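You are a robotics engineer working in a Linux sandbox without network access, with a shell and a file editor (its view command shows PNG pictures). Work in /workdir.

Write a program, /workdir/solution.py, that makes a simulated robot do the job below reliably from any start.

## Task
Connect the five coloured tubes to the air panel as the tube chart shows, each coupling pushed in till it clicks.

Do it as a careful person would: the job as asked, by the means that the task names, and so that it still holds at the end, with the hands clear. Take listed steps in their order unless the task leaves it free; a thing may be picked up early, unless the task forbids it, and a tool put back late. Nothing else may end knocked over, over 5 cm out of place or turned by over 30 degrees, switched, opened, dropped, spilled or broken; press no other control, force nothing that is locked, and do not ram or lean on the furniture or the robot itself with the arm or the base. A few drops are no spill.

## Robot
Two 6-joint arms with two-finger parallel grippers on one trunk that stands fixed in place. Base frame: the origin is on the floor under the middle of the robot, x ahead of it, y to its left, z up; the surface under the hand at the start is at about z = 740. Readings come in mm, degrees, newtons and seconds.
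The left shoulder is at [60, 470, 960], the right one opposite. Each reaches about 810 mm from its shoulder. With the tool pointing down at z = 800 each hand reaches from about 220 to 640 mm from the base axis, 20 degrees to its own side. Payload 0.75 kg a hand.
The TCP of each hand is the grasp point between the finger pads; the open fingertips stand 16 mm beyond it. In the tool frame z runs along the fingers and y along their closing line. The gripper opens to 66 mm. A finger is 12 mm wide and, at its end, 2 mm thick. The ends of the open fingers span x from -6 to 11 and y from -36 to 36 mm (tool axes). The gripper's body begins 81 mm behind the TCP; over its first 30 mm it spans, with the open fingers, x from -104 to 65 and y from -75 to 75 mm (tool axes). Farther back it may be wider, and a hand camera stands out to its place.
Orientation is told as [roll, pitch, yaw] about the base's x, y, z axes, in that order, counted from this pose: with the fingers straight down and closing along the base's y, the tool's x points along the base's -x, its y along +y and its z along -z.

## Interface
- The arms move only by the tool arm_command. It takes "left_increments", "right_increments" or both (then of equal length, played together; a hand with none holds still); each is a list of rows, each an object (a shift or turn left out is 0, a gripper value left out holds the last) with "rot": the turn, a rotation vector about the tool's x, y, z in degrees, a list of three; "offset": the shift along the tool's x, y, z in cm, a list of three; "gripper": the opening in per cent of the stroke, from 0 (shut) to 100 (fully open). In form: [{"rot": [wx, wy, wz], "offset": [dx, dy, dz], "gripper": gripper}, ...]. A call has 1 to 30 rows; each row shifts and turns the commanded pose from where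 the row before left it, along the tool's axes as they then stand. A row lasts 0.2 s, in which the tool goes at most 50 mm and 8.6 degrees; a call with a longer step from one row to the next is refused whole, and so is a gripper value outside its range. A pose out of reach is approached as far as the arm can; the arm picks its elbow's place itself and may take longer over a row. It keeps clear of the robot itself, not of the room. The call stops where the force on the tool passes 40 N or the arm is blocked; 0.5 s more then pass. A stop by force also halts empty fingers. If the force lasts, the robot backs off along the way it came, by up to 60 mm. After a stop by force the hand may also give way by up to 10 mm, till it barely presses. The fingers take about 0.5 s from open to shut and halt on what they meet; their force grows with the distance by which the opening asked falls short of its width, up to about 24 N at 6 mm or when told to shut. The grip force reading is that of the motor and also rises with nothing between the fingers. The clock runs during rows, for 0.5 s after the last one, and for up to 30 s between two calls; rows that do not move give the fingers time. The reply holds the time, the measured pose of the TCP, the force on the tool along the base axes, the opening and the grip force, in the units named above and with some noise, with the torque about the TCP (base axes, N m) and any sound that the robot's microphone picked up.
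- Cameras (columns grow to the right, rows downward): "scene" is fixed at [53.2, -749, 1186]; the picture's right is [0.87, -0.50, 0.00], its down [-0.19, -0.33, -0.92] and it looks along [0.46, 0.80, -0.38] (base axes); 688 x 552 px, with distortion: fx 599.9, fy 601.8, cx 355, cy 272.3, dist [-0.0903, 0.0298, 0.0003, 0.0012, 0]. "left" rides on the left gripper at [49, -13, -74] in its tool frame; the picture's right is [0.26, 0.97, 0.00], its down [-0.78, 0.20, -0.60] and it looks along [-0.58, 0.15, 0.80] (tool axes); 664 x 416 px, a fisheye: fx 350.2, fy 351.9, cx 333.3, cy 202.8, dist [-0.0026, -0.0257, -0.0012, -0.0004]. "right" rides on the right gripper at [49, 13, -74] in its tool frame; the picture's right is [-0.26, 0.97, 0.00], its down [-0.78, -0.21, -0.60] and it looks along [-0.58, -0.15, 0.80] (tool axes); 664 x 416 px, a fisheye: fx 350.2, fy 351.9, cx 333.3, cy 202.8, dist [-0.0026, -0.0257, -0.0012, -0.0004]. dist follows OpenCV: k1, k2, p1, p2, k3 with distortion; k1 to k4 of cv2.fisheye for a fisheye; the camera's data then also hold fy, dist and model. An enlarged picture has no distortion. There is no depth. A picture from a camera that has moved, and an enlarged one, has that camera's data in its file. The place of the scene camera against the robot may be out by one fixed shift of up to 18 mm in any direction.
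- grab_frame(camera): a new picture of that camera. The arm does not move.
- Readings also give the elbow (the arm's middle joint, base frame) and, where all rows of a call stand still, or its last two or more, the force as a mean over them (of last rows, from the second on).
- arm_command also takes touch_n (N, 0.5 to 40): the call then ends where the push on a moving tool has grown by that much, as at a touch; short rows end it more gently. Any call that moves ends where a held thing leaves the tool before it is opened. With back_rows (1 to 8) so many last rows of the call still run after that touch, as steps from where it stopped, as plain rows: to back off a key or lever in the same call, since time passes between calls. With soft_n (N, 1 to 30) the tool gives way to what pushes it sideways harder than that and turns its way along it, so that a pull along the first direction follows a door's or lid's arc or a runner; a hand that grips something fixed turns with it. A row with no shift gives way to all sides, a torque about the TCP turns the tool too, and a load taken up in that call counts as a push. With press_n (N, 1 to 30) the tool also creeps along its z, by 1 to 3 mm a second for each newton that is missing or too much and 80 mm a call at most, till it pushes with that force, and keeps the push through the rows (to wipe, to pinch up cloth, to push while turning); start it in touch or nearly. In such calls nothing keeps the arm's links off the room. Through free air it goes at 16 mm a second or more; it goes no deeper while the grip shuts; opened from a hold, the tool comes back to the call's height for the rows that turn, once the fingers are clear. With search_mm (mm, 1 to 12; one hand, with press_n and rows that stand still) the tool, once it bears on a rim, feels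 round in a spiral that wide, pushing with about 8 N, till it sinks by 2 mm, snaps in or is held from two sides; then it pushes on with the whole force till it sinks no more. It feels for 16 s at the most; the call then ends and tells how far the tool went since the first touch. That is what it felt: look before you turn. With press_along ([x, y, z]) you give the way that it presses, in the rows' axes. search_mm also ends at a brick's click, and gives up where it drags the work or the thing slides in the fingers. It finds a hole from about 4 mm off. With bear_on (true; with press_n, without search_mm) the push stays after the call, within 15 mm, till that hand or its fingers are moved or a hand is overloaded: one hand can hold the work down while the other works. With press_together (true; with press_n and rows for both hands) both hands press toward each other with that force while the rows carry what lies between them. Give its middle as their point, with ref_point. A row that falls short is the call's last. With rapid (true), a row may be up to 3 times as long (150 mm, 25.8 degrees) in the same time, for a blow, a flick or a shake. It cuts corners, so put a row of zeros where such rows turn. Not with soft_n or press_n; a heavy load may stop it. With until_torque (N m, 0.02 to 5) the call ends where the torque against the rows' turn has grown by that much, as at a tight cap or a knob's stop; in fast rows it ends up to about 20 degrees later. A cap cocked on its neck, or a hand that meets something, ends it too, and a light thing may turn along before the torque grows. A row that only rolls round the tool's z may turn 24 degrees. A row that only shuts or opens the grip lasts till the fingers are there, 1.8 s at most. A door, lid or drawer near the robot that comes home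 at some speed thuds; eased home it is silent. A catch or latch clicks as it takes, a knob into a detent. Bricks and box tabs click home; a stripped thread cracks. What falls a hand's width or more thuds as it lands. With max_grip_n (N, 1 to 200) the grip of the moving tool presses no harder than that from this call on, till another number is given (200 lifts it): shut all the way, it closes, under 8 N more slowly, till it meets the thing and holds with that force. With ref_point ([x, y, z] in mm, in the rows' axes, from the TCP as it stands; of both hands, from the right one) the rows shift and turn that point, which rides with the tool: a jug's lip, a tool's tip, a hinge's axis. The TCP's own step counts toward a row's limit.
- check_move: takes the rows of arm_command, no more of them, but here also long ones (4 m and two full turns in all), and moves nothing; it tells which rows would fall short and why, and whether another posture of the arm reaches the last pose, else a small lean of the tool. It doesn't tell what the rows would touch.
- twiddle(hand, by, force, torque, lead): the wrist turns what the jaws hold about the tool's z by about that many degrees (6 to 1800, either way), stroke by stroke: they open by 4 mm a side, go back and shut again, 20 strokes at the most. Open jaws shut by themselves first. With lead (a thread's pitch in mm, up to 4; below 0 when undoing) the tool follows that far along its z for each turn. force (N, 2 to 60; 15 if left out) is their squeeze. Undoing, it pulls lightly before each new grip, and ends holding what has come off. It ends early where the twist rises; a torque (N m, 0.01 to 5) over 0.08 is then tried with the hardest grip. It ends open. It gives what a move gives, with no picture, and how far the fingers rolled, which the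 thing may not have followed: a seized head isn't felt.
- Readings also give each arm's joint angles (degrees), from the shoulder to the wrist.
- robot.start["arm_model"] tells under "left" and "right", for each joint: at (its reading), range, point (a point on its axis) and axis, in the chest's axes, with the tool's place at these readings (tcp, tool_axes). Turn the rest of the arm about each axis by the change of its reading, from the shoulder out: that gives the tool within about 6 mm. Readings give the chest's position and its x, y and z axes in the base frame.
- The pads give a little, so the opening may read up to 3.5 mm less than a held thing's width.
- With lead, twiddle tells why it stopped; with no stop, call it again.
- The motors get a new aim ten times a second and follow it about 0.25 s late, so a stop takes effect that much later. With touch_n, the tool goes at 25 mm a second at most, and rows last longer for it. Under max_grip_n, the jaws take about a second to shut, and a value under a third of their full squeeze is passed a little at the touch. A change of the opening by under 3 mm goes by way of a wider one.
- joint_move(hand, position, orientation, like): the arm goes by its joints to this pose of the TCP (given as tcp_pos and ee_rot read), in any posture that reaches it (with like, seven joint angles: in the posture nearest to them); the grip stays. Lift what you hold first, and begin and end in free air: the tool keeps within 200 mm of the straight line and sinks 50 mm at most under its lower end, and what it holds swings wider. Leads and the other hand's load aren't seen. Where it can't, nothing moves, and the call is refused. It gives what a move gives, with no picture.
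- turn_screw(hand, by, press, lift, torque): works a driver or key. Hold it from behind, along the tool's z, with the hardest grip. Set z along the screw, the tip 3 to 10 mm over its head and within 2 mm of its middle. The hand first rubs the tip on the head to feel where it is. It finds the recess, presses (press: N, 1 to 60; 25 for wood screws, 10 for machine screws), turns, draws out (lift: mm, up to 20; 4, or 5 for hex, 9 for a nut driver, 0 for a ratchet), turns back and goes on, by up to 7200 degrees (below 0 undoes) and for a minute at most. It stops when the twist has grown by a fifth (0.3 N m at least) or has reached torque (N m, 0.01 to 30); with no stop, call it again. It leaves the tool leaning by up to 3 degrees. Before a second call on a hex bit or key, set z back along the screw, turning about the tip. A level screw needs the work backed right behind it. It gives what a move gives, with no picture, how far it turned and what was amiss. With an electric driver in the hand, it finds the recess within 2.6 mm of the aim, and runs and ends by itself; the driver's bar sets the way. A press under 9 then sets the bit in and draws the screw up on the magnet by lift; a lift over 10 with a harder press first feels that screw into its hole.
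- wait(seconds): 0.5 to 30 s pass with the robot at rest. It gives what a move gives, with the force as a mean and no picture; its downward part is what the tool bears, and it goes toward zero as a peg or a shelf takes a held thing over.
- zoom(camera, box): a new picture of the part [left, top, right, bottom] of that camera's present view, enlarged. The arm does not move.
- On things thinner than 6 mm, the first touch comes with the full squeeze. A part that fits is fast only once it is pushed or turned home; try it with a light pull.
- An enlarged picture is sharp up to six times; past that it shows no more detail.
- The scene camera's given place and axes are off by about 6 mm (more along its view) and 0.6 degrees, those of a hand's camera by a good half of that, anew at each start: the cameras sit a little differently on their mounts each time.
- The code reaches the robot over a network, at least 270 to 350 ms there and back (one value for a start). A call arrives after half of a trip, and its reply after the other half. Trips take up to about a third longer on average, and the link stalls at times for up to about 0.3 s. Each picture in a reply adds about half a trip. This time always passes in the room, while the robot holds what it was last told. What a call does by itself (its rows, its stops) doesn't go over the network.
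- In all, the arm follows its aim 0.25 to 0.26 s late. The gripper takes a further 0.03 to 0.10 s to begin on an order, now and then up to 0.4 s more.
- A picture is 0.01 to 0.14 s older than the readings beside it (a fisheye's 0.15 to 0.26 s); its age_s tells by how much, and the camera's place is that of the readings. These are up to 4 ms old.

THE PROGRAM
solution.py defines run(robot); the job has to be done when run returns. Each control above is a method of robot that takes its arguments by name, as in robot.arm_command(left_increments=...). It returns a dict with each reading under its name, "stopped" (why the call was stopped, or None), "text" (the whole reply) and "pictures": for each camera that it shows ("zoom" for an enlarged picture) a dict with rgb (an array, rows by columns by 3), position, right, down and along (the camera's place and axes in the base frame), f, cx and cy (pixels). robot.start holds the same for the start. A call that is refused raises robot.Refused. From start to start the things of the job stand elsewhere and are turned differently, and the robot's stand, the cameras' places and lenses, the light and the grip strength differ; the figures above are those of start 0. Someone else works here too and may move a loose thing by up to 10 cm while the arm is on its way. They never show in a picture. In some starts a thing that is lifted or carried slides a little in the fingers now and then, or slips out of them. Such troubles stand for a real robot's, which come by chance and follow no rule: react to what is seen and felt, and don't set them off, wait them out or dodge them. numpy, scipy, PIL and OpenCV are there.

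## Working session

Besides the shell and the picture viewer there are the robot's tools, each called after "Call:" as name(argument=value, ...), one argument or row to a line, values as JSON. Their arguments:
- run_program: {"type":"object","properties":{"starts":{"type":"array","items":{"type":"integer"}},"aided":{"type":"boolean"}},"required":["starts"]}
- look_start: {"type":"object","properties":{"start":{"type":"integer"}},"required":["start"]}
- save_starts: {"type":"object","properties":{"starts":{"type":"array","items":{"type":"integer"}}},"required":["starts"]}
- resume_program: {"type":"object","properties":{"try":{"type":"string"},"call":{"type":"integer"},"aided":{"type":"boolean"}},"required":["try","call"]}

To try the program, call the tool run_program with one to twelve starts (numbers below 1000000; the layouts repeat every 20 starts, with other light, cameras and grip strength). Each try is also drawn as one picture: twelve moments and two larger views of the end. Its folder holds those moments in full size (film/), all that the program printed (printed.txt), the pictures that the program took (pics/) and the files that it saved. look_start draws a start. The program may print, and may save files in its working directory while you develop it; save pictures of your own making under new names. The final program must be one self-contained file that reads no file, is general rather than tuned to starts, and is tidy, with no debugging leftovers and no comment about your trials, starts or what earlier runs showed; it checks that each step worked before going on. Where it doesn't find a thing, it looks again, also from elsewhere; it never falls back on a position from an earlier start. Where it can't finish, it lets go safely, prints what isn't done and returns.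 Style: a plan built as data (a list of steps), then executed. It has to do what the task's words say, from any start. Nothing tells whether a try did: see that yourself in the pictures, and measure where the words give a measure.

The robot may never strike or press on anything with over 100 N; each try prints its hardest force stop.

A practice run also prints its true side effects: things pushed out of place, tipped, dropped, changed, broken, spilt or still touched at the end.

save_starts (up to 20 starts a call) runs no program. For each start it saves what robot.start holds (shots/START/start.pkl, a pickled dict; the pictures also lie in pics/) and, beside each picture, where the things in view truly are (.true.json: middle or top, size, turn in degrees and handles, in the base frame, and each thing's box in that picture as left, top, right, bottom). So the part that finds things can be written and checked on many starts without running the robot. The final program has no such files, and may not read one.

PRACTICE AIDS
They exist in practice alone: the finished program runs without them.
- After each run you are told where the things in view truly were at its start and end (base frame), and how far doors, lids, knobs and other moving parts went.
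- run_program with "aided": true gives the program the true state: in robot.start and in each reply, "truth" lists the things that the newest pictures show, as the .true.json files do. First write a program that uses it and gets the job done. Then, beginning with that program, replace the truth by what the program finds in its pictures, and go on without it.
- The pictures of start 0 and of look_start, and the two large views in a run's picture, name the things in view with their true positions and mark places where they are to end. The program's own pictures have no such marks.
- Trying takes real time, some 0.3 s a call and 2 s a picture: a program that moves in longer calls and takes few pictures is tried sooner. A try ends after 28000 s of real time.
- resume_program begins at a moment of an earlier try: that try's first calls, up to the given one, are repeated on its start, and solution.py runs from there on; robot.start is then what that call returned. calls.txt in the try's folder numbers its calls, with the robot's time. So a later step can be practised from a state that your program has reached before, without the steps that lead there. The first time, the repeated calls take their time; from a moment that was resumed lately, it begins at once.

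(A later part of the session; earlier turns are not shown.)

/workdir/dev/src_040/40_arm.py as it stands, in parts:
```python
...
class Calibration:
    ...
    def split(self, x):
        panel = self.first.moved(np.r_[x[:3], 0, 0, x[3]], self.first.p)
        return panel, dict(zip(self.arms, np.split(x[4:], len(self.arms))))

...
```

Call:
run_program(
  starts=[300000,300061,300122,300183,300244,300305,300366,300427,300488,300549],
)

```text
start 300000: the program ran to its end; ended at 813 s after 523 calls; force stops 0; side effects: none; picture: runs/040_start300000/film.png
truly, at the start (base frame, mm): blue tube middle [387.0, 95.0, 744.0]; blue coupling middle [491.0, 128.0, 748.0], turned -94.0 degrees; blue coupling middle [485.0, 48.0, 748.0], turned -94.0 degrees; yellow tube middle [300.0, -130.0, 745.0]; yellow coupling middle [383.0, -56.0, 748.0], turned -70.0 degrees; yellow coupling middle [409.0, -136.0, 749.0], turned -72.0 degrees; green tube middle [402.0, 328.0, 744.0]; green coupling middle [509.0, 308.0, 748.0], turned -122.0 degrees; green coupling middle [466.0, 240.0, 748.0], turned -122.0 degrees; red tube middle [333.0, -274.0, 744.0]; red coupling middle [440.0, -295.0, 748.0], turned -123.0 degrees; red coupling middle [397.0, -362.0, 748.0], turned -123.0 degrees; black tube middle [394.0, -121.0, 744.0]; black coupling middle [497.0, -86.0, 748.0], turned -93.0 degrees; black coupling middle [494.0, -166.0, 748.0], turned -93.0 degrees
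truly, at the end (base frame, mm): blue tube middle [438.0, 143.0, 769.0]; blue coupling middle [538.0, 198.0, 780.0], turned -90.0 degrees; blue coupling middle [538.0, 87.0, 780.0], turned -90.0 degrees; yellow tube middle [438.0, 87.0, 771.0]; yellow coupling middle [538.0, 143.0, 780.0], turned -90.0 degrees; yellow coupling middle [537.0, 32.0, 780.0], turned -89.0 degrees; green tube middle [443.0, -105.0, 771.0]; green coupling middle [538.0, -23.0, 780.0], turned -89.0 degrees; green coupling middle [538.0, -187.0, 780.0], turned -91.0 degrees; red tube middle [458.0, -159.0, 770.0]; red coupling middle [538.0, -242.0, 780.0], turned -92.0 degrees; red coupling middle [538.0, -78.0, 780.0], turned -89.0 degrees; black tube middle [454.0, -216.0, 772.0]; black coupling middle [538.0, -297.0, 780.0], turned -92.0 degrees; black coupling middle [538.0, -133.0, 780.0], turned -88.0 degrees
blue tube: clicked into DRYER IN
blue tube: clicked into AIR OUT
yellow tube: clicked into DRYER OUT
yellow tube: clicked into FILTER IN
green tube: clicked into METER IN
green tube: clicked into FILTER OUT
red tube: clicked into METER OUT
red tube: clicked into MIXER IN
black tube: clicked into COUNTER IN
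black tube: clicked into MIXER OUT
All five tubes are connected.

start 300061: the program ran to its end; ended at 951 s after 596 calls; force stops 0; side effects: none; picture: runs/040_start300061/film.png
truly, at the start (base frame, mm): blue tube middle [329.0, 20.0, 745.0]; blue coupling middle [389.0, 114.0, 748.0], turned -54.0 degrees; blue coupling middle [438.0, 36.0, 748.0], turned -59.0 degrees; yellow tube middle [388.0, -210.0, 744.0]; yellow coupling middle [483.0, -157.0, 748.0], turned -83.0 degrees; yellow coupling middle [494.0, -237.0, 748.0], turned -82.0 degrees; green tube middle [379.0, 133.0, 744.0]; green coupling middle [467.0, 198.0, 748.0], turned -76.0 degrees; green coupling middle [487.0, 120.0, 748.0], turned -75.0 degrees; red tube middle [333.0, -398.0, 744.0]; red coupling middle [402.0, -314.0, 748.0], turned -61.0 degrees; red coupling middle [441.0, -384.0, 748.0], turned -61.0 degrees; black tube middle [383.0, -99.0, 744.0]; black coupling middle [472.0, -37.0, 748.0], turned -77.0 degrees; black coupling middle [490.0, -115.0, 748.0], turned -77.0 degrees; tube chart middle [777.0, -91.0, 903.0], turned -92.0 degrees
truly, at the end (base frame, mm): blue tube middle [438.0, 142.0, 770.0]; blue coupling middle [538.0, 197.0, 780.0], turned -90.0 degrees; blue coupling middle [538.0, 87.0, 780.0], turned -89.0 degrees; yellow tube middle [438.0, 87.0, 769.0]; yellow coupling middle [538.0, 142.0, 780.0], turned -90.0 degrees; yellow coupling middle [538.0, 33.0, 780.0], turned -90.0 degrees; green tube middle [444.0, -105.0, 765.0]; green coupling middle [538.0, -23.0, 780.0], turned -89.0 degrees; green coupling middle [538.0, -187.0, 780.0], turned -91.0 degrees; red tube middle [453.0, -165.0, 780.0]; red coupling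 middle [538.0, -242.0, 780.0], turned -92.0 degrees; red coupling middle [537.0, -78.0, 780.0], turned -88.0 degrees; black tube middle [443.0, -213.0, 767.0]; black coupling middle [538.0, -133.0, 780.0], turned -89.0 degrees; black coupling middle [538.0, -297.0, 780.0], turned -91.0 degrees
green tube: clicked into METER IN
green tube: clicked into FILTER OUT
yellow tube: clicked into FILTER IN
yellow tube: clicked into DRYER OUT
blue tube: clicked into AIR OUT
blue tube: clicked into DRYER IN
black tube: clicked into MIXER OUT
black tube: clicked into COUNTER IN
red tube: clicked into METER OUT
red tube: clicked into MIXER IN
All five tubes are connected.

start 300122: the program ran to its end; ended at 882 s after 558 calls; force stops 0; side effects: none; picture: runs/040_start300122/film.png
truly, at the start (base frame, mm): blue tube middle [297.0, 53.0, 744.0]; blue coupling middle [398.0, 94.0, 748.0], turned -89.0 degrees; blue coupling middle [399.0, 14.0, 748.0], turned -89.0 degrees; yellow tube middle [353.0, -203.0, 744.0]; yellow coupling middle [458.0, -173.0, 748.0], turned -95.0 degrees; yellow coupling middle [450.0, -252.0, 748.0], turned -95.0 degrees; green tube middle [361.0, 200.0, 744.0]; green coupling middle [459.0, 247.0, 748.0], turned -86.0 degrees; green coupling middle [464.0, 167.0, 748.0], turned -86.0 degrees; red tube middle [382.0, -346.0, 744.0]; red coupling middle [491.0, -339.0, 748.0], turned -108.0 degrees; red coupling middle [467.0, -415.0, 748.0], turned -107.0 degrees; black tube middle [396.0, 40.0, 747.0]; black coupling middle [503.0, 68.0, 748.0], turned -99.0 degrees; black coupling middle [490.0, -11.0, 748.0], turned -99.0 degrees; tube chart middle [771.0, -78.0, 903.0], turned -92.0 degrees
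truly, at the end (base frame, mm): blue tube middle [438.0, 142.0, 768.0]; blue coupling middle [538.0, 197.0, 780.0], turned -89.0 degrees; blue coupling middle [538.0, 88.0, 780.0], turned -90.0 degrees; yellow tube middle [438.0, 90.0, 770.0]; yellow coupling middle [538.0, 142.0, 780.0], turned -90.0 degrees; yellow coupling middle [538.0, 33.0, 780.0], turned -93.0 degrees; green tube middle [443.0, -105.0, 770.0]; green coupling middle [538.0, -23.0, 780.0], turned -90.0 degrees; green coupling middle [538.0, -187.0, 780.0], turned -91.0 degrees; red tube middle [457.0, -158.0, 770.0]; red coupling middle [538.0, -242.0, 780.0], turned -92.0 degrees; red coupling middle [538.0, -78.0, 780.0], turned -89.0 degrees; black tube middle [454.0, -213.0, 772.0]; black coupling middle [538.0, -297.0, 780.0], turned -92.0 degrees; black coupling middle [538.0, -133.0, 780.0], turned -88.0 degrees
blue tube: clicked into DRYER IN
blue tube: clicked into AIR OUT
yellow tube: clicked into DRYER OUT
yellow tube: clicked into FILTER IN
green tube: clicked into METER IN
green tube: clicked into FILTER OUT
red tube: clicked into METER OUT
red tube: clicked into MIXER IN
black tube: clicked into COUNTER IN
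black tube: clicked into MIXER OUT
All five tubes are connected.

start 300183: the program ran to its end; ended at 875 s after 545 calls; force stops 0; side effects: none; picture: runs/040_start300183/film.png
truly, at the start (base frame, mm): blue tube middle [389.0, 127.0, 744.0]; blue coupling middle [497.0, 142.0, 748.0], turned -104.0 degrees; blue coupling middle [478.0, 64.0, 748.0], turned -104.0 degrees; yellow tube middle [377.0, -232.0, 744.0]; yellow coupling middle [473.0, -181.0, 748.0], turned -83.0 degrees; yellow coupling middle [482.0, -260.0, 748.0], turned -83.0 degrees; green tube middle [347.0, 246.0, 744.0]; green coupling middle [445.0, 292.0, 748.0], turned -87.0 degrees; green coupling middle [450.0, 212.0, 748.0], turned -87.0 degrees; red tube middle [402.0, -443.0, 744.0]; red coupling middle [481.0, -368.0, 748.0], turned -68.0 degrees; red coupling middle [511.0, -442.0, 748.0], turned -68.0 degrees; black tube middle [340.0, -30.0, 744.0]; black coupling middle [447.0, -16.0, 748.0], turned -104.0 degrees; black coupling middle [428.0, -93.0, 748.0], turned -104.0 degrees
truly, at the end (base frame, mm): blue tube middle [438.0, 143.0, 769.0]; blue coupling middle [537.0, 198.0, 780.0], turned -90.0 degrees; blue coupling middle [538.0, 88.0, 780.0], turned -90.0 degrees; yellow tube middle [438.0, 87.0, 771.0]; yellow coupling middle [538.0, 142.0, 780.0], turned -90.0 degrees; yellow coupling middle [538.0, 33.0, 781.0], turned -90.0 degrees; green tube middle [444.0, -105.0, 764.0]; green coupling middle [538.0, -23.0, 780.0], turned -90.0 degrees; green coupling middle [538.0, -187.0, 780.0], turned -91.0 degrees; red tube middle [452.0, -164.0, 781.0]; red coupling middle [537.0, -242.0, 780.0], turned -92.0 degrees; red coupling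 middle [538.0, -78.0, 780.0], turned -89.0 degrees; black tube middle [443.0, -213.0, 768.0]; black coupling middle [538.0, -133.0, 780.0], turned -89.0 degrees; black coupling middle [538.0, -297.0, 780.0], turned -91.0 degrees
blue tube: clicked into DRYER IN
blue tube: clicked into AIR OUT
yellow tube: clicked into DRYER OUT
yellow tube: clicked into FILTER IN
green tube: clicked into METER IN
green tube: clicked into FILTER OUT
black tube: clicked into MIXER OUT
black tube: clicked into COUNTER IN
red tube: clicked into METER OUT
red tube: clicked into MIXER IN
All five tubes are connected.

start 300244: the program ran to its end; ended at 896 s after 549 calls; force stops 1, the hardest at 40 N; side effects: none; picture: runs/040_start300244/film.png
truly, at the start (base frame, mm): blue tube middle [367.0, 115.0, 744.0]; blue coupling middle [467.0, 158.0, 748.0], turned -88.0 degrees; blue coupling middle [470.0, 78.0, 748.0], turned -88.0 degrees; yellow tube middle [357.0, -91.0, 744.0]; yellow coupling middle [466.0, -79.0, 748.0], turned -105.0 degrees; yellow coupling middle [444.0, -156.0, 748.0], turned -106.0 degrees; green tube middle [290.0, 272.0, 744.0]; green coupling middle [376.0, 338.0, 748.0], turned -74.0 degrees; green coupling middle [398.0, 262.0, 748.0], turned -74.0 degrees; red tube middle [366.0, -299.0, 744.0]; red coupling middle [447.0, -226.0, 748.0], turned -70.0 degrees; red coupling middle [475.0, -301.0, 748.0], turned -70.0 degrees; black tube middle [384.0, 0.0, 744.0]; black coupling middle [485.0, 40.0, 748.0], turned -90.0 degrees; black coupling middle [485.0, -40.0, 748.0], turned -90.0 degrees
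truly, at the end (base frame, mm): blue tube middle [438.0, 193.0, 768.0]; blue coupling middle [538.0, 247.0, 780.0], turned -90.0 degrees; blue coupling middle [538.0, 137.0, 780.0], turned -90.0 degrees; yellow tube middle [438.0, 138.0, 770.0]; yellow coupling middle [537.0, 192.0, 780.0], turned -90.0 degrees; yellow coupling middle [538.0, 82.0, 780.0], turned -90.0 degrees; green tube middle [443.0, -55.0, 764.0]; green coupling middle [537.0, 27.0, 780.0], turned -89.0 degrees; green coupling middle [538.0, -137.0, 780.0], turned -91.0 degrees; red tube middle [453.0, -115.0, 779.0]; red coupling middle [538.0, -192.0, 780.0], turned -93.0 degrees; red coupling middle [537.0, -28.0, 780.0], turned -88.0 degrees; black tube middle [443.0, -163.0, 767.0]; black coupling middle [538.0, -83.0, 780.0], turned -89.0 degrees; black coupling middle [538.0, -247.0, 780.0], turned -91.0 degrees
blue tube: clicked into DRYER IN
blue tube: clicked into AIR OUT
yellow tube: clicked into DRYER OUT
yellow tube: clicked into FILTER IN
green tube: clicked into FILTER OUT
green tube: clicked into METER IN
black tube: clicked into MIXER OUT
black tube: clicked into COUNTER IN
red tube: clicked into METER OUT
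red tube: clicked into MIXER IN
All five tubes are connected.

start 300305: the program ran to its end; ended at 856 s after 532 calls; force stops 0; side effects: none; picture: runs/040_start300305/film.png
truly, at the start (base frame, mm): blue tube middle [302.0, 38.0, 744.0]; blue coupling middle [401.0, 83.0, 748.0], turned -87.0 degrees; blue coupling middle [405.0, 3.0, 748.0], turned -87.0 degrees; yellow tube middle [272.0, -226.0, 744.0]; yellow coupling middle [374.0, -188.0, 748.0], turned -91.0 degrees; yellow coupling middle [373.0, -268.0, 748.0], turned -91.0 degrees; green tube middle [282.0, 141.0, 744.0]; green coupling middle [372.0, 203.0, 748.0], turned -77.0 degrees; green coupling middle [389.0, 124.0, 748.0], turned -77.0 degrees; red tube middle [336.0, -445.0, 744.0]; red coupling middle [398.0, -355.0, 748.0], turned -56.0 degrees; red coupling middle [442.0, -422.0, 748.0], turned -56.0 degrees; black tube middle [320.0, -57.0, 744.0]; black coupling middle [428.0, -63.0, 748.0], turned -115.0 degrees; black coupling middle [395.0, -136.0, 748.0], turned -115.0 degrees; tube chart middle [749.0, -146.0, 903.0], turned -90.0 degrees
truly, at the end (base frame, mm): blue tube middle [388.0, 92.0, 770.0]; blue coupling middle [487.0, 147.0, 780.0], turned -89.0 degrees; blue coupling middle [488.0, 38.0, 780.0], turned -91.0 degrees; yellow tube middle [388.0, 37.0, 768.0]; yellow coupling middle [488.0, 92.0, 780.0], turned -89.0 degrees; yellow coupling middle [488.0, -17.0, 780.0], turned -90.0 degrees; green tube middle [394.0, -158.0, 765.0]; green coupling middle [488.0, -73.0, 780.0], turned -89.0 degrees; green coupling middle [488.0, -237.0, 780.0], turned -91.0 degrees; red tube middle [405.0, -206.0, 778.0]; red coupling middle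 [488.0, -292.0, 780.0], turned -91.0 degrees; red coupling middle [488.0, -128.0, 780.0], turned -87.0 degrees; black tube middle [394.0, -266.0, 765.0]; black coupling middle [488.0, -183.0, 780.0], turned -89.0 degrees; black coupling middle [488.0, -347.0, 780.0], turned -90.0 degrees
black tube: clicked into COUNTER IN
black tube: clicked into MIXER OUT
green tube: clicked into METER IN
green tube: clicked into FILTER OUT
red tube: clicked into MIXER IN
red tube: clicked into METER OUT
yellow tube: clicked into FILTER IN
yellow tube: clicked into DRYER OUT
blue tube: clicked into AIR OUT
blue tube: clicked into DRYER IN
All five tubes are connected.

start 300366: the program ran to its end; ended at 962 s after 580 calls; force stops 0; side effects: none; picture: runs/040_start300366/film.png
truly, at the start (base frame, mm): blue tube middle [278.0, 107.0, 744.0]; blue coupling middle [377.0, 151.0, 748.0], turned -88.0 degrees; blue coupling middle [382.0, 72.0, 748.0], turned -88.0 degrees; yellow tube middle [372.0, -83.0, 746.0]; yellow coupling middle [476.0, -35.0, 748.0], turned -109.0 degrees; yellow coupling middle [450.0, -111.0, 748.0], turned -110.0 degrees; green tube middle [380.0, 394.0, 744.0]; green coupling middle [488.0, 409.0, 748.0], turned -104.0 degrees; green coupling middle [469.0, 331.0, 748.0], turned -104.0 degrees; red tube middle [284.0, -144.0, 745.0]; red coupling middle [377.0, -86.0, 749.0], turned -80.0 degrees; red coupling middle [391.0, -166.0, 748.0], turned -81.0 degrees; black tube middle [391.0, 164.0, 744.0]; black coupling middle [499.0, 163.0, 748.0], turned -113.0 degrees; black coupling middle [469.0, 89.0, 748.0], turned -112.0 degrees
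truly, at the end (base frame, mm): blue tube middle [438.0, 242.0, 767.0]; blue coupling middle [538.0, 298.0, 780.0], turned -90.0 degrees; blue coupling middle [538.0, 188.0, 780.0], turned -90.0 degrees; yellow tube middle [451.0, 154.0, 771.0]; yellow coupling middle [538.0, 243.0, 780.0], turned -90.0 degrees; yellow coupling middle [538.0, 133.0, 780.0], turned -90.0 degrees; green tube middle [443.0, -5.0, 766.0]; green coupling middle [538.0, 77.0, 780.0], turned -89.0 degrees; green coupling middle [538.0, -87.0, 780.0], turned -91.0 degrees; red tube middle [455.0, -64.0, 781.0]; red coupling middle [538.0, -141.0, 780.0], turned -93.0 degrees; red coupling middle [538.0, 22.0, 780.0], turned -89.0 degrees; black tube middle [443.0, -113.0, 768.0]; black coupling middle [538.0, -33.0, 780.0], turned -89.0 degrees; black coupling middle [537.0, -197.0, 780.0], turned -91.0 degrees
blue tube: clicked into AIR OUT
blue tube: clicked into DRYER IN
yellow tube: clicked into DRYER OUT
yellow tube: clicked into FILTER IN
green tube: clicked into FILTER OUT
green tube: clicked into METER IN
black tube: clicked into MIXER OUT
black tube: clicked into COUNTER IN
red tube: clicked into METER OUT
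red tube: clicked into MIXER IN
All five tubes are connected.

start 300427: the program ran to its end; ended at 930 s after 569 calls; force stops 0; side effects: none; picture: runs/040_start300427/film.png
truly, at the start (base frame, mm): blue tube middle [376.0, 72.0, 744.0]; blue coupling middle [475.0, 117.0, 748.0], turned -87.0 degrees; blue coupling middle [480.0, 38.0, 748.0], turned -87.0 degrees; yellow tube middle [372.0, -263.0, 744.0]; yellow coupling middle [470.0, -216.0, 748.0], turned -86.0 degrees; yellow coupling middle [476.0, -296.0, 748.0], turned -86.0 degrees; green tube middle [402.0, 225.0, 744.0]; green coupling middle [507.0, 252.0, 748.0], turned -98.0 degrees; green coupling middle [497.0, 173.0, 748.0], turned -98.0 degrees; red tube middle [262.0, -283.0, 744.0]; red coupling middle [366.0, -248.0, 748.0], turned -93.0 degrees; red coupling middle [361.0, -332.0, 748.0], turned -95.0 degrees; black tube middle [388.0, -93.0, 744.0]; black coupling middle [480.0, -35.0, 748.0], turned -80.0 degrees; black coupling middle [495.0, -114.0, 748.0], turned -80.0 degrees
truly, at the end (base frame, mm): blue tube middle [438.0, 93.0, 767.0]; blue coupling middle [537.0, 147.0, 780.0], turned -90.0 degrees; blue coupling middle [538.0, 38.0, 780.0], turned -90.0 degrees; yellow tube middle [438.0, 39.0, 769.0]; yellow coupling middle [538.0, 93.0, 780.0], turned -90.0 degrees; yellow coupling middle [538.0, -17.0, 780.0], turned -91.0 degrees; green tube middle [444.0, -154.0, 765.0]; green coupling middle [538.0, -73.0, 780.0], turned -89.0 degrees; green coupling middle [538.0, -237.0, 780.0], turned -91.0 degrees; red tube middle [453.0, -214.0, 780.0]; red coupling middle [538.0, -292.0, 780.0], turned -92.0 degrees; red coupling middle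 [538.0, -128.0, 780.0], turned -89.0 degrees; black tube middle [444.0, -264.0, 766.0]; black coupling middle [538.0, -183.0, 780.0], turned -89.0 degrees; black coupling middle [538.0, -347.0, 780.0], turned -91.0 degrees
blue tube: clicked into DRYER IN
blue tube: clicked into AIR OUT
yellow tube: clicked into DRYER OUT
yellow tube: clicked into FILTER IN
green tube: clicked into FILTER OUT
green tube: clicked into METER IN
black tube: clicked into MIXER OUT
black tube: clicked into COUNTER IN
red tube: clicked into METER OUT
red tube: clicked into MIXER IN
All five tubes are connected.

start 300488: the program ran to its end; ended at 939 s after 563 calls; force stops 0; side effects: none; picture: runs/040_start300488/film.png
truly, at the start (base frame, mm): blue tube middle [302.0, 124.0, 744.0]; blue coupling middle [409.0, 144.0, 748.0], turned -101.0 degrees; blue coupling middle [394.0, 65.0, 748.0], turned -101.0 degrees; yellow tube middle [329.0, -239.0, 744.0]; yellow coupling middle [425.0, -180.0, 748.0], turned -79.0 degrees; yellow coupling middle [432.0, -261.0, 748.0], turned -79.0 degrees; green tube middle [273.0, 292.0, 744.0]; green coupling middle [382.0, 290.0, 748.0], turned -113.0 degrees; green coupling middle [351.0, 216.0, 748.0], turned -113.0 degrees; red tube middle [250.0, -330.0, 744.0]; red coupling middle [342.0, -374.0, 748.0], turned -136.0 degrees; red coupling middle [320.0, -402.0, 748.0], turned -115.0 degrees; black tube middle [341.0, -130.0, 744.0]; black coupling middle [424.0, -59.0, 748.0], turned -71.0 degrees; black coupling middle [450.0, -135.0, 748.0], turned -71.0 degrees
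truly, at the end (base frame, mm): blue tube middle [388.0, 143.0, 768.0]; blue coupling middle [487.0, 198.0, 780.0], turned -90.0 degrees; blue coupling middle [488.0, 88.0, 780.0], turned -90.0 degrees; yellow tube middle [388.0, 87.0, 769.0]; yellow coupling middle [488.0, 143.0, 780.0], turned -90.0 degrees; yellow coupling middle [488.0, 32.0, 780.0], turned -89.0 degrees; green tube middle [394.0, -104.0, 765.0]; green coupling middle [488.0, -23.0, 780.0], turned -89.0 degrees; green coupling middle [488.0, -187.0, 780.0], turned -92.0 degrees; red tube middle [402.0, -163.0, 780.0]; red coupling middle [488.0, -241.0, 780.0], turned -92.0 degrees; red coupling middle [488.0, -78.0, 780.0], turned -89.0 degrees; black tube middle [393.0, -213.0, 766.0]; black coupling middle [489.0, -132.0, 780.0], turned -89.0 degrees; black coupling middle [488.0, -297.0, 780.0], turned -91.0 degrees
blue tube: clicked into DRYER IN
blue tube: clicked into AIR OUT
yellow tube: clicked into DRYER OUT
yellow tube: clicked into FILTER IN
green tube: clicked into FILTER OUT
green tube: clicked into METER IN
black tube: clicked into MIXER OUT
black tube: clicked into COUNTER IN
red tube: clicked into METER OUT
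red tube: clicked into MIXER IN
All five tubes are connected.

start 300549: the program ran to its end; ended at 910 s after 549 calls; force stops 0; side effects: none; picture: runs/040_start300549/film.png
truly, at the start (base frame, mm): blue tube middle [372.0, 97.0, 744.0]; blue coupling middle [479.0, 119.0, 748.0], turned -99.0 degrees; blue coupling middle [466.0, 40.0, 748.0], turned -99.0 degrees; yellow tube middle [355.0, -250.0, 744.0]; yellow coupling middle [460.0, -218.0, 748.0], turned -94.0 degrees; yellow coupling middle [454.0, -298.0, 748.0], turned -94.0 degrees; green tube middle [445.0, 296.0, 744.0]; green coupling middle [553.0, 280.0, 748.0], turned -120.0 degrees; green coupling middle [513.0, 211.0, 748.0], turned -120.0 degrees; red tube middle [369.0, -488.0, 744.0]; red coupling middle [438.0, -404.0, 748.0], turned -61.0 degrees; red coupling middle [477.0, -474.0, 748.0], turned -61.0 degrees; black tube middle [398.0, -133.0, 744.0]; black coupling middle [502.0, -101.0, 748.0], turned -95.0 degrees; black coupling middle [495.0, -181.0, 748.0], turned -95.0 degrees
truly, at the end (base frame, mm): blue tube middle [438.0, 92.0, 767.0]; blue coupling middle [538.0, 147.0, 780.0], turned -90.0 degrees; blue coupling middle [537.0, 38.0, 780.0], turned -90.0 degrees; yellow tube middle [438.0, 37.0, 770.0]; yellow coupling middle [538.0, 92.0, 780.0], turned -89.0 degrees; yellow coupling middle [538.0, -18.0, 780.0], turned -90.0 degrees; green tube middle [444.0, -154.0, 765.0]; green coupling middle [538.0, -73.0, 780.0], turned -89.0 degrees; green coupling middle [538.0, -237.0, 780.0], turned -91.0 degrees; red tube middle [453.0, -214.0, 780.0]; red coupling middle [538.0, -292.0, 780.0], turned -92.0 degrees; red coupling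 middle [538.0, -128.0, 780.0], turned -89.0 degrees; black tube middle [443.0, -263.0, 766.0]; black coupling middle [538.0, -183.0, 780.0], turned -89.0 degrees; black coupling middle [537.0, -347.0, 780.0], turned -91.0 degrees
blue tube: clicked into DRYER IN
blue tube: clicked into AIR OUT
yellow tube: clicked into DRYER OUT
yellow tube: clicked into FILTER IN
green tube: clicked into FILTER OUT
green tube: clicked into METER IN
black tube: clicked into MIXER OUT
black tube: clicked into COUNTER IN
red tube: clicked into METER OUT
red tube: clicked into MIXER IN
All five tubes are connected.
```

```bash
cd /workdir && ls runs/040_start300244; grep -n -i "stop" runs/040_start300244/calls.txt | head; head -5 runs/040_start300244/calls.txt; grep -l "stopped" runs/029_start148/*; grep -n -B6 -A6 "stopped" runs/029_start148/dbg.txt | cut -c1-260 | head -40
```

```text
calls.txt
film
film.png
pics
printed.txt
solution.py
1 3.3 s arm_command
2 5.8 s arm_command
3 6.1 s grab_frame
4 8.2 s arm_command
5 8.6 s grab_frame
runs/029_start148/dbg.txt
runs/029_start148/solution.py
75-[54] MOVE red right [-158.3 -324.7    7.8] -47 port None spot -520.00 mate -1
76-[57]   room {1: 610.0, -1: 718.0}
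77-[59]     see red [-157. -325.    8.] -46d s0.98 e6; [-180. -351.   10.] -25d s0.98 e8
78-[61]   examined [-158.1 -324.6    9.3] err [-7.5  2.2  0.7] 1 pitch -1 head -46 share 0.84 score 1.00
79-[61]   crowd 0.99 of 0 2
80-[64]   down [-0.6  0.6 -0.5] [-4.6 -0.5  5.3]
81:[65]    TEXT ['stopped in row 1 (right hand): the force on the tool passed its limit at 40 N (the readings are from after the stop); the commanded pose is now the measured one']
82-[65]   width 19.30 squeeze 0.10
83-[65] SETBACK the fingers did not close on the right thing 
84-[71]     see red [-180. -351.    8.] -25d s0.97 e8; [-158. -323.    7.] -46d s0.95 e8
85-[71]     see yellow [ -76. -132.    9.] 10d s0.70 e9
86-[71]     see black [-77. -12.   8.] 21d s0.94 e9
87-[73]     see red [-158. -323.    8.] -46d s0.98 e8; [-180. -351.    9.] -25d s0.97 e8grep: runs/029_start148/film: Is a directory
grep: runs/029_start148/pics: Is a directory
```

View /workdir/runs/040_start300244/film.png

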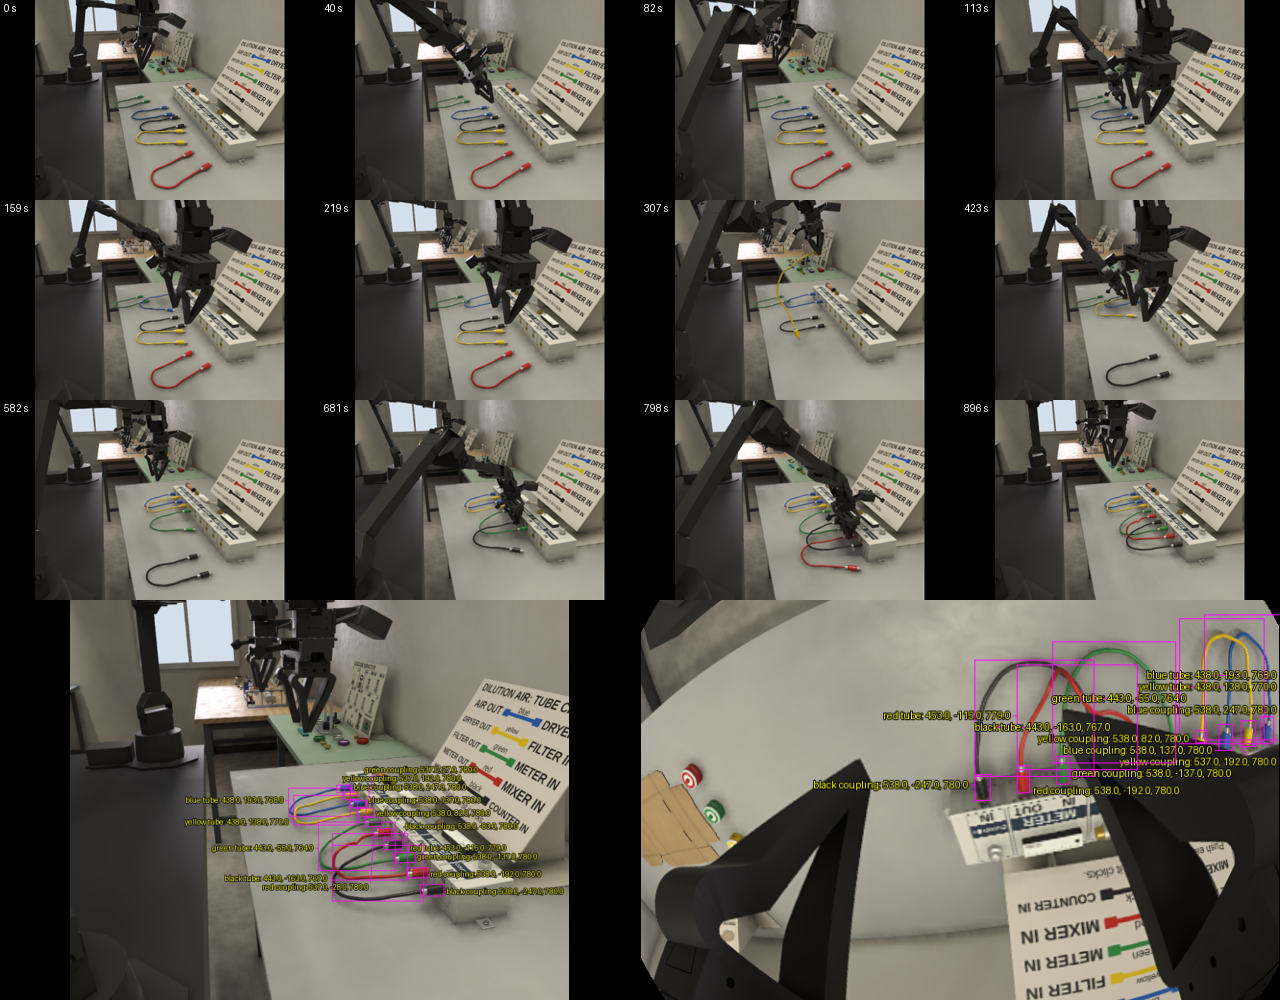

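```bash
cd /workdir && python3 - <<'E'
L=[l.split() for l in open('runs/040_start300244/calls.txt')]
t=[float(l[1]) for l in L]; out=[]; line=''
for k,l in enumerate(L):
    d=t[k]-(t[k-1] if k else 0)
    if k<52: continue
    if l[3]=='zoom' and L[k-2][3]=='zoom': 
        print(line); line=f"{l[0]}: "
    line+=(f"{d:.1f}" if l[3]=='arm_command' else l[3][0].upper())+' '
print(line)
E
```

```text
G 3.1 G 8.6 Z 2.1 
59: Z 1.7 1.5 1.5 1.2 1.7 2.9 1.7 2.2 3.5 1.3 Z 2.0 1.2 1.1 1.3 1.2 1.3 1.3 1.2 1.3 1.2 1.3 1.3 1.3 1.2 1.3 1.3 1.6 1.3 1.7 1.2 1.9 1.3 2.4 G 3.2 Z 1.9 
98: Z 2.0 1.5 1.7 1.2 1.7 1.1 2.2 1.2 1.5 Z 1.9 1.3 1.5 1.2 1.3 1.2 1.3 1.3 1.3 1.2 1.3 1.2 1.3 1.3 1.2 1.3 1.7 1.4 1.7 1.5 1.8 1.3 2.7 G 3.4 3.1 G 3.4 G 4.3 G 2.8 Z 2.5 
143: Z 2.1 1.5 1.7 1.2 1.3 1.7 2.7 4.6 2.3 3.7 1.7 1.1 1.9 1.4 2.1 G 4.4 G 3.2 G 5.8 1.9 G 3.2 3.3 Z 2.2 
171: Z 1.7 1.5 1.6 1.3 1.3 1.6 3.1 1.7 2.1 3.7 1.7 1.2 1.9 1.5 4.2 G 4.4 G 3.1 G 5.6 1.9 G 3.4 3.5 Z 2.0 
199: Z 1.6 1.5 1.6 1.3 1.3 1.7 2.8 4.5 2.3 3.7 1.5 1.2 1.9 1.5 2.7 G 4.8 G 5.0 1.8 G 4.4 1.1 Z 2.3 
225: Z 1.7 1.5 1.7 1.3 1.2 1.7 2.9 3.3 2.3 3.4 1.3 Z 1.9 1.5 1.1 1.2 1.3 1.3 1.3 1.3 1.3 1.2 1.3 1.3 1.2 1.3 1.7 1.3 1.9 1.2 1.9 1.3 2.5 G 3.8 Z 1.9 
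263: Z 1.8 1.4 1.7 1.3 1.7 1.0 2.3 1.3 1.4 Z 1.9 1.6 1.1 1.3 1.2 1.3 1.2 1.3 1.3 1.2 1.3 1.3 1.2 1.3 1.3 1.7 1.3 1.7 1.3 1.8 1.3 2.9 G 2.7 2.0 G 3.5 2.1 Z 2.0 
304: Z 2.0 1.5 1.7 1.2 1.7 2.9 5.1 2.3 3.5 1.3 Z 1.7 1.3 1.2 1.3 1.3 1.2 1.3 1.3 1.2 1.3 1.3 1.2 1.3 1.3 1.2 1.3 1.7 1.3 1.6 1.3 1.9 1.2 4.3 3.3 G 2.5 Z 1.9 
344: Z 2.0 1.5 1.7 1.3 1.2 1.7 1.1 1.7 1.2 1.9 Z 1.7 1.5 1.2 1.3 1.3 1.2 1.3 1.3 1.3 1.2 1.3 1.2 1.3 1.3 1.3 1.2 1.7 1.2 1.7 1.3 1.9 1.5 3.9 G 3.6 Z 2.0 
383: Z 1.5 1.5 1.6 1.3 1.3 1.6 2.7 2.7 2.3 3.5 1.2 Z 1.9 1.4 1.3 1.2 1.3 1.3 1.2 1.3 1.3 1.2 1.3 1.3 1.2 1.3 1.7 1.4 1.9 1.3 1.8 1.3 2.5 G 3.0 Z 2.0 
421: Z 2.1 1.5 1.7 1.3 1.2 1.7 1.1 2.2 1.2 1.3 Z 1.9 1.5 1.0 1.3 1.3 1.3 1.2 1.3 1.2 1.3 1.3 1.3 1.2 1.3 1.3 1.2 1.7 1.3 1.6 1.1 1.9 1.2 3.3 G 2.6 Z 2.4 
460: Z 1.8 1.7 1.6 1.3 1.3 1.7 2.7 4.0 2.3 3.5 1.4 Z 2.0 1.2 1.1 1.3 1.2 1.3 1.3 1.2 1.3 1.3 1.3 1.2 1.3 1.3 1.2 1.3 1.7 1.2 1.7 1.3 1.8 1.3 2.5 G 3.3 Z 2.0 
500: Z 2.1 1.4 1.7 1.3 1.3 1.7 1.4 3.0 1.5 1.3 Z 1.7 1.3 1.3 1.2 1.3 1.3 1.2 1.3 1.3 1.2 1.3 1.3 1.2 1.3 1.3 1.6 1.3 1.7 1.3 1.8 2.2 Z 2.1 
535: Z 1.9 
537: Z 2.0 
539: Z 1.7 4.1 3.9 Z 2.2 
545: Z 1.8 3.1 2.5 2.5 
```

```bash
cd /workdir && cat > solution.py <<'E'
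def run(robot):
    s = robot.start
    print([l for l in s["text"].split("\n") if "stop" in l], s["stopped"])
E
```

```text
(no output)
```

Call:
resume_program(
  try="040_start300244",
  call=302,
  aided=true,
)

```text
start 300244: the program ran to its end; ended at 519 s after 0 calls; force stops 1, the hardest at 40 N; side effects: none; picture: runs/041_start300244/film.png
truly, at the start (base frame, mm): blue tube middle [367.0, 115.0, 744.0]; blue coupling middle [467.0, 158.0, 748.0], turned -88.0 degrees; blue coupling middle [470.0, 78.0, 748.0], turned -88.0 degrees; yellow tube middle [357.0, -91.0, 744.0]; yellow coupling middle [466.0, -79.0, 748.0], turned -105.0 degrees; yellow coupling middle [444.0, -156.0, 748.0], turned -106.0 degrees; green tube middle [290.0, 272.0, 744.0]; green coupling middle [376.0, 338.0, 748.0], turned -74.0 degrees; green coupling middle [398.0, 262.0, 748.0], turned -74.0 degrees; red tube middle [366.0, -299.0, 744.0]; red coupling middle [447.0, -226.0, 748.0], turned -70.0 degrees; red coupling middle [475.0, -301.0, 748.0], turned -70.0 degrees; black tube middle [384.0, 0.0, 744.0]; black coupling middle [485.0, 40.0, 748.0], turned -90.0 degrees; black coupling middle [485.0, -40.0, 748.0], turned -90.0 degrees
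truly, at the end (base frame, mm): blue tube middle [438.0, 193.0, 768.0]; blue coupling middle [538.0, 247.0, 780.0], turned -90.0 degrees; blue coupling middle [538.0, 137.0, 780.0], turned -90.0 degrees; yellow tube middle [438.0, 138.0, 770.0]; yellow coupling middle [537.0, 192.0, 780.0], turned -90.0 degrees; yellow coupling middle [538.0, 82.0, 780.0], turned -90.0 degrees; green tube middle [290.0, 272.0, 744.0]; green coupling middle [376.0, 338.0, 748.0], turned -74.0 degrees; green coupling middle [398.0, 262.0, 748.0], turned -74.0 degrees; red tube middle [354.0, -531.0, 744.0]; red coupling middle [453.0, -471.0, 748.0], turned -79.0 degrees; red coupling middle [456.0, -576.0, 748.0], turned -91.0 degrees; black tube middle [355.0, -294.0, 744.0]; black coupling middle [456.0, -246.0, 748.0], turned -85.0 degrees; black coupling middle [455.0, -333.0, 748.0], turned -88.0 degrees; red cassette middle [400.0, -750.0, 756.0], turned -110.0 degrees
[] None
```

Call:
resume_program(
  try="040_start300244",
  call=165,
  aided=true,
)

```text
start 300244: the program ran to its end; ended at 284 s after 0 calls; force stops 1, the hardest at 40 N; side effects: none; picture: runs/042_start300244/film.png
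truly, at the start (base frame, mm): blue tube middle [367.0, 115.0, 744.0]; blue coupling middle [467.0, 158.0, 748.0], turned -88.0 degrees; blue coupling middle [470.0, 78.0, 748.0], turned -88.0 degrees; yellow tube middle [357.0, -91.0, 744.0]; yellow coupling middle [466.0, -79.0, 748.0], turned -105.0 degrees; yellow coupling middle [444.0, -156.0, 748.0], turned -106.0 degrees; green tube middle [290.0, 272.0, 744.0]; green coupling middle [376.0, 338.0, 748.0], turned -74.0 degrees; green coupling middle [398.0, 262.0, 748.0], turned -74.0 degrees; red tube middle [366.0, -299.0, 744.0]; red coupling middle [447.0, -226.0, 748.0], turned -70.0 degrees; red coupling middle [475.0, -301.0, 748.0], turned -70.0 degrees; black tube middle [384.0, 0.0, 744.0]; black coupling middle [485.0, 40.0, 748.0], turned -90.0 degrees; black coupling middle [485.0, -40.0, 748.0], turned -90.0 degrees
truly, at the end (base frame, mm): blue tube middle [438.0, 192.0, 769.0]; blue coupling middle [538.0, 247.0, 780.0], turned -90.0 degrees; blue coupling middle [538.0, 137.0, 780.0], turned -90.0 degrees; yellow tube middle [357.0, -91.0, 744.0]; yellow coupling middle [466.0, -79.0, 748.0], turned -105.0 degrees; yellow coupling middle [444.0, -156.0, 748.0], turned -106.0 degrees; green tube middle [290.0, 272.0, 744.0]; green coupling middle [376.0, 338.0, 748.0], turned -74.0 degrees; green coupling middle [398.0, 262.0, 748.0], turned -74.0 degrees; red tube middle [354.0, -531.0, 744.0]; red coupling middle [453.0, -471.0, 748.0], turned -79.0 degrees; red coupling middle [456.0, -576.0, 748.0], turned -91.0 degrees; black tube middle [384.0, 0.0, 744.0]; black coupling middle [485.0, 40.0, 748.0], turned -90.0 degrees; black coupling middle [485.0, -40.0, 748.0], turned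 -90.0 degrees; red cassette middle [400.0, -750.0, 756.0], turned -110.0 degrees
['stops so far: 1, the hardest at 40 N'] None
```

Call:
resume_program(
  try="040_start300244",
  call=104,
  aided=true,
)

```text
start 300244: the program ran to its end; ended at 177 s after 0 calls; force stops 0; side effects: al blue tube b is still touched; picture: runs/043_start300244/film.png
truly, at the start (base frame, mm): blue tube middle [367.0, 115.0, 744.0]; blue coupling middle [467.0, 158.0, 748.0], turned -88.0 degrees; blue coupling middle [470.0, 78.0, 748.0], turned -88.0 degrees; yellow tube middle [357.0, -91.0, 744.0]; yellow coupling middle [466.0, -79.0, 748.0], turned -105.0 degrees; yellow coupling middle [444.0, -156.0, 748.0], turned -106.0 degrees; green tube middle [290.0, 272.0, 744.0]; green coupling middle [376.0, 338.0, 748.0], turned -74.0 degrees; green coupling middle [398.0, 262.0, 748.0], turned -74.0 degrees; red tube middle [366.0, -299.0, 744.0]; red coupling middle [447.0, -226.0, 748.0], turned -70.0 degrees; red coupling middle [475.0, -301.0, 748.0], turned -70.0 degrees; black tube middle [384.0, 0.0, 744.0]; black coupling middle [485.0, 40.0, 748.0], turned -90.0 degrees; black coupling middle [485.0, -40.0, 748.0], turned -90.0 degrees
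truly, at the end (base frame, mm): blue tube middle [412.0, 224.0, 780.0]; blue coupling middle [538.0, 247.0, 780.0], turned -90.0 degrees; blue coupling middle [469.0, 132.0, 804.0], turned -120.0 degrees; yellow tube middle [357.0, -91.0, 744.0]; yellow coupling middle [466.0, -79.0, 748.0], turned -105.0 degrees; yellow coupling middle [444.0, -156.0, 748.0], turned -106.0 degrees; green tube middle [290.0, 272.0, 744.0]; green coupling middle [376.0, 338.0, 748.0], turned -74.0 degrees; green coupling middle [398.0, 262.0, 748.0], turned -74.0 degrees; red tube middle [366.0, -299.0, 744.0]; red coupling middle [447.0, -226.0, 748.0], turned -70.0 degrees; red coupling middle [475.0, -301.0, 748.0], turned -70.0 degrees; black tube middle [384.0, 0.0, 744.0]; black coupling middle [485.0, 40.0, 748.0], turned -90.0 degrees; black coupling middle [485.0, -40.0, 748.0], turned -90.0 degrees; tube chart middle [796.0, -42.0, 903.0], turned -94.0 degrees
[] None
```

Call:
resume_program(
  try="040_start300244",
  call=147,
  aided=true,
)

```text
start 300244: the program ran to its end; ended at 243 s after 0 calls; force stops 0; side effects: none; picture: runs/044_start300244/film.png
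truly, at the start (base frame, mm): blue tube middle [367.0, 115.0, 744.0]; blue coupling middle [467.0, 158.0, 748.0], turned -88.0 degrees; blue coupling middle [470.0, 78.0, 748.0], turned -88.0 degrees; yellow tube middle [357.0, -91.0, 744.0]; yellow coupling middle [466.0, -79.0, 748.0], turned -105.0 degrees; yellow coupling middle [444.0, -156.0, 748.0], turned -106.0 degrees; green tube middle [290.0, 272.0, 744.0]; green coupling middle [376.0, 338.0, 748.0], turned -74.0 degrees; green coupling middle [398.0, 262.0, 748.0], turned -74.0 degrees; red tube middle [366.0, -299.0, 744.0]; red coupling middle [447.0, -226.0, 748.0], turned -70.0 degrees; red coupling middle [475.0, -301.0, 748.0], turned -70.0 degrees; black tube middle [384.0, 0.0, 744.0]; black coupling middle [485.0, 40.0, 748.0], turned -90.0 degrees; black coupling middle [485.0, -40.0, 748.0], turned -90.0 degrees
truly, at the end (base frame, mm): blue tube middle [438.0, 193.0, 766.0]; blue coupling middle [538.0, 247.0, 780.0], turned -90.0 degrees; blue coupling middle [537.0, 137.0, 779.0], turned -89.0 degrees; yellow tube middle [357.0, -91.0, 744.0]; yellow coupling middle [466.0, -79.0, 748.0], turned -105.0 degrees; yellow coupling middle [444.0, -156.0, 748.0], turned -106.0 degrees; green tube middle [290.0, 272.0, 744.0]; green coupling middle [376.0, 338.0, 748.0], turned -74.0 degrees; green coupling middle [398.0, 262.0, 748.0], turned -74.0 degrees; red tube middle [366.0, -299.0, 744.0]; red coupling middle [447.0, -226.0, 748.0], turned -70.0 degrees; red coupling middle [475.0, -301.0, 748.0], turned -70.0 degrees; black tube middle [384.0, 0.0, 744.0]; black coupling middle [485.0, 40.0, 748.0], turned -90.0 degrees; black coupling middle [485.0, -40.0, 748.0], turned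 -90.0 degrees; tube chart middle [796.0, -42.0, 903.0], turned -94.0 degrees
[] None
```

```bash
cd /workdir && cat > solution.py <<'E'
def run(robot):
    s = robot.start
    print([l for l in s["text"].split("\n") if "stop" in l or l.startswith(("right_tcp", "right_contact", "right_gr"))], s["stopped"])
E
```

```text
(no output)
```

Call:
resume_program(
  try="040_start300244",
  call=148,
  aided=true,
)

```text
start 300244: the program ran to its end; ended at 244 s after 0 calls; force stops 0; side effects: al red tube b is still touched; picture: runs/045_start300244/film.png
truly, at the start (base frame, mm): blue tube middle [367.0, 115.0, 744.0]; blue coupling middle [467.0, 158.0, 748.0], turned -88.0 degrees; blue coupling middle [470.0, 78.0, 748.0], turned -88.0 degrees; yellow tube middle [357.0, -91.0, 744.0]; yellow coupling middle [466.0, -79.0, 748.0], turned -105.0 degrees; yellow coupling middle [444.0, -156.0, 748.0], turned -106.0 degrees; green tube middle [290.0, 272.0, 744.0]; green coupling middle [376.0, 338.0, 748.0], turned -74.0 degrees; green coupling middle [398.0, 262.0, 748.0], turned -74.0 degrees; red tube middle [366.0, -299.0, 744.0]; red coupling middle [447.0, -226.0, 748.0], turned -70.0 degrees; red coupling middle [475.0, -301.0, 748.0], turned -70.0 degrees; black tube middle [384.0, 0.0, 744.0]; black coupling middle [485.0, 40.0, 748.0], turned -90.0 degrees; black coupling middle [485.0, -40.0, 748.0], turned -90.0 degrees
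truly, at the end (base frame, mm): blue tube middle [438.0, 193.0, 766.0]; blue coupling middle [538.0, 247.0, 780.0], turned -90.0 degrees; blue coupling middle [537.0, 137.0, 779.0], turned -89.0 degrees; yellow tube middle [357.0, -91.0, 744.0]; yellow coupling middle [466.0, -79.0, 748.0], turned -105.0 degrees; yellow coupling middle [444.0, -156.0, 748.0], turned -106.0 degrees; green tube middle [290.0, 272.0, 744.0]; green coupling middle [376.0, 338.0, 748.0], turned -74.0 degrees; green coupling middle [398.0, 262.0, 748.0], turned -74.0 degrees; red tube middle [366.0, -299.0, 744.0]; red coupling middle [447.0, -226.0, 748.0], turned -70.0 degrees; red coupling middle [476.0, -301.0, 748.0], turned -70.0 degrees; black tube middle [384.0, 0.0, 744.0]; black coupling middle [485.0, 40.0, 748.0], turned -90.0 degrees; black coupling middle [485.0, -40.0, 748.0], turned -90.0 degrees; tube chart middle [796.0, -42.0, 903.0], turned -94.0 degrees
['right_tcp_pos: [474.4, -296.1, 760.4]', 'right_contact_force: [-2.1, -0.6, 1.5]', 'right_grip_width: 14.5', 'right_grasp_force: 33.5'] None
```

Call:
resume_program(
  try="040_start300244",
  call=155,
  aided=true,
)

```text
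start 300244: the program ran to its end; ended at 262 s after 0 calls; force stops 0; side effects: none; picture: runs/046_start300244/film.png
truly, at the start (base frame, mm): blue tube middle [367.0, 115.0, 744.0]; blue coupling middle [467.0, 158.0, 748.0], turned -88.0 degrees; blue coupling middle [470.0, 78.0, 748.0], turned -88.0 degrees; yellow tube middle [357.0, -91.0, 744.0]; yellow coupling middle [466.0, -79.0, 748.0], turned -105.0 degrees; yellow coupling middle [444.0, -156.0, 748.0], turned -106.0 degrees; green tube middle [290.0, 272.0, 744.0]; green coupling middle [376.0, 338.0, 748.0], turned -74.0 degrees; green coupling middle [398.0, 262.0, 748.0], turned -74.0 degrees; red tube middle [366.0, -299.0, 744.0]; red coupling middle [447.0, -226.0, 748.0], turned -70.0 degrees; red coupling middle [475.0, -301.0, 748.0], turned -70.0 degrees; black tube middle [384.0, 0.0, 744.0]; black coupling middle [485.0, 40.0, 748.0], turned -90.0 degrees; black coupling middle [485.0, -40.0, 748.0], turned -90.0 degrees
truly, at the end (base frame, mm): blue tube middle [438.0, 193.0, 766.0]; blue coupling middle [538.0, 247.0, 780.0], turned -90.0 degrees; blue coupling middle [537.0, 137.0, 779.0], turned -89.0 degrees; yellow tube middle [357.0, -91.0, 744.0]; yellow coupling middle [466.0, -79.0, 748.0], turned -105.0 degrees; yellow coupling middle [444.0, -156.0, 748.0], turned -106.0 degrees; green tube middle [290.0, 272.0, 744.0]; green coupling middle [376.0, 338.0, 748.0], turned -74.0 degrees; green coupling middle [398.0, 262.0, 748.0], turned -74.0 degrees; red tube middle [355.0, -532.0, 744.0]; red coupling middle [454.0, -472.0, 748.0], turned -79.0 degrees; red coupling middle [457.0, -577.0, 748.0], turned -90.0 degrees; black tube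 middle [384.0, 0.0, 744.0]; black coupling middle [485.0, 40.0, 748.0], turned -90.0 degrees; black coupling middle [485.0, -40.0, 748.0], turned -90.0 degrees; green cassette middle [485.0, -750.0, 756.0], turned -85.0 degrees
['right_tcp_pos: [452.0, -577.3, 759.9]', 'right_contact_force: [-8.4, 3.4, 20.0]', 'right_grip_width: 27.3', 'right_grasp_force: 0.1'] None
```

Call:
resume_program(
  try="040_start300244",
  call=156,
  aided=true,
)

```text
start 300244: the program ran to its end; ended at 264 s after 0 calls; force stops 0; side effects: none; picture: runs/047_start300244/film.png
truly, at the start (base frame, mm): blue tube middle [367.0, 115.0, 744.0]; blue coupling middle [467.0, 158.0, 748.0], turned -88.0 degrees; blue coupling middle [470.0, 78.0, 748.0], turned -88.0 degrees; yellow tube middle [357.0, -91.0, 744.0]; yellow coupling middle [466.0, -79.0, 748.0], turned -105.0 degrees; yellow coupling middle [444.0, -156.0, 748.0], turned -106.0 degrees; green tube middle [290.0, 272.0, 744.0]; green coupling middle [376.0, 338.0, 748.0], turned -74.0 degrees; green coupling middle [398.0, 262.0, 748.0], turned -74.0 degrees; red tube middle [366.0, -299.0, 744.0]; red coupling middle [447.0, -226.0, 748.0], turned -70.0 degrees; red coupling middle [475.0, -301.0, 748.0], turned -70.0 degrees; black tube middle [384.0, 0.0, 744.0]; black coupling middle [485.0, 40.0, 748.0], turned -90.0 degrees; black coupling middle [485.0, -40.0, 748.0], turned -90.0 degrees
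truly, at the end (base frame, mm): blue tube middle [438.0, 193.0, 766.0]; blue coupling middle [538.0, 247.0, 780.0], turned -90.0 degrees; blue coupling middle [537.0, 137.0, 779.0], turned -89.0 degrees; yellow tube middle [357.0, -91.0, 744.0]; yellow coupling middle [466.0, -79.0, 748.0], turned -105.0 degrees; yellow coupling middle [444.0, -156.0, 748.0], turned -106.0 degrees; green tube middle [290.0, 272.0, 744.0]; green coupling middle [376.0, 338.0, 748.0], turned -74.0 degrees; green coupling middle [398.0, 262.0, 748.0], turned -74.0 degrees; red tube middle [355.0, -532.0, 744.0]; red coupling middle [454.0, -472.0, 748.0], turned -79.0 degrees; red coupling middle [457.0, -577.0, 748.0], turned -90.0 degrees; black tube middle [384.0, 0.0, 744.0]; black coupling middle [485.0, 40.0, 748.0], turned -90.0 degrees; black coupling middle [485.0, -40.0, 748.0], turned -90.0 degrees; red cassette middle [400.0, -750.0, 756.0], turned -110.0 degrees
['right_tcp_pos: [435.4, -594.3, 800.2]', 'right_contact_force: [3.4, -1.1, -3.0]', 'right_grip_width: 28.6', 'right_grasp_force: 0.1'] None
```

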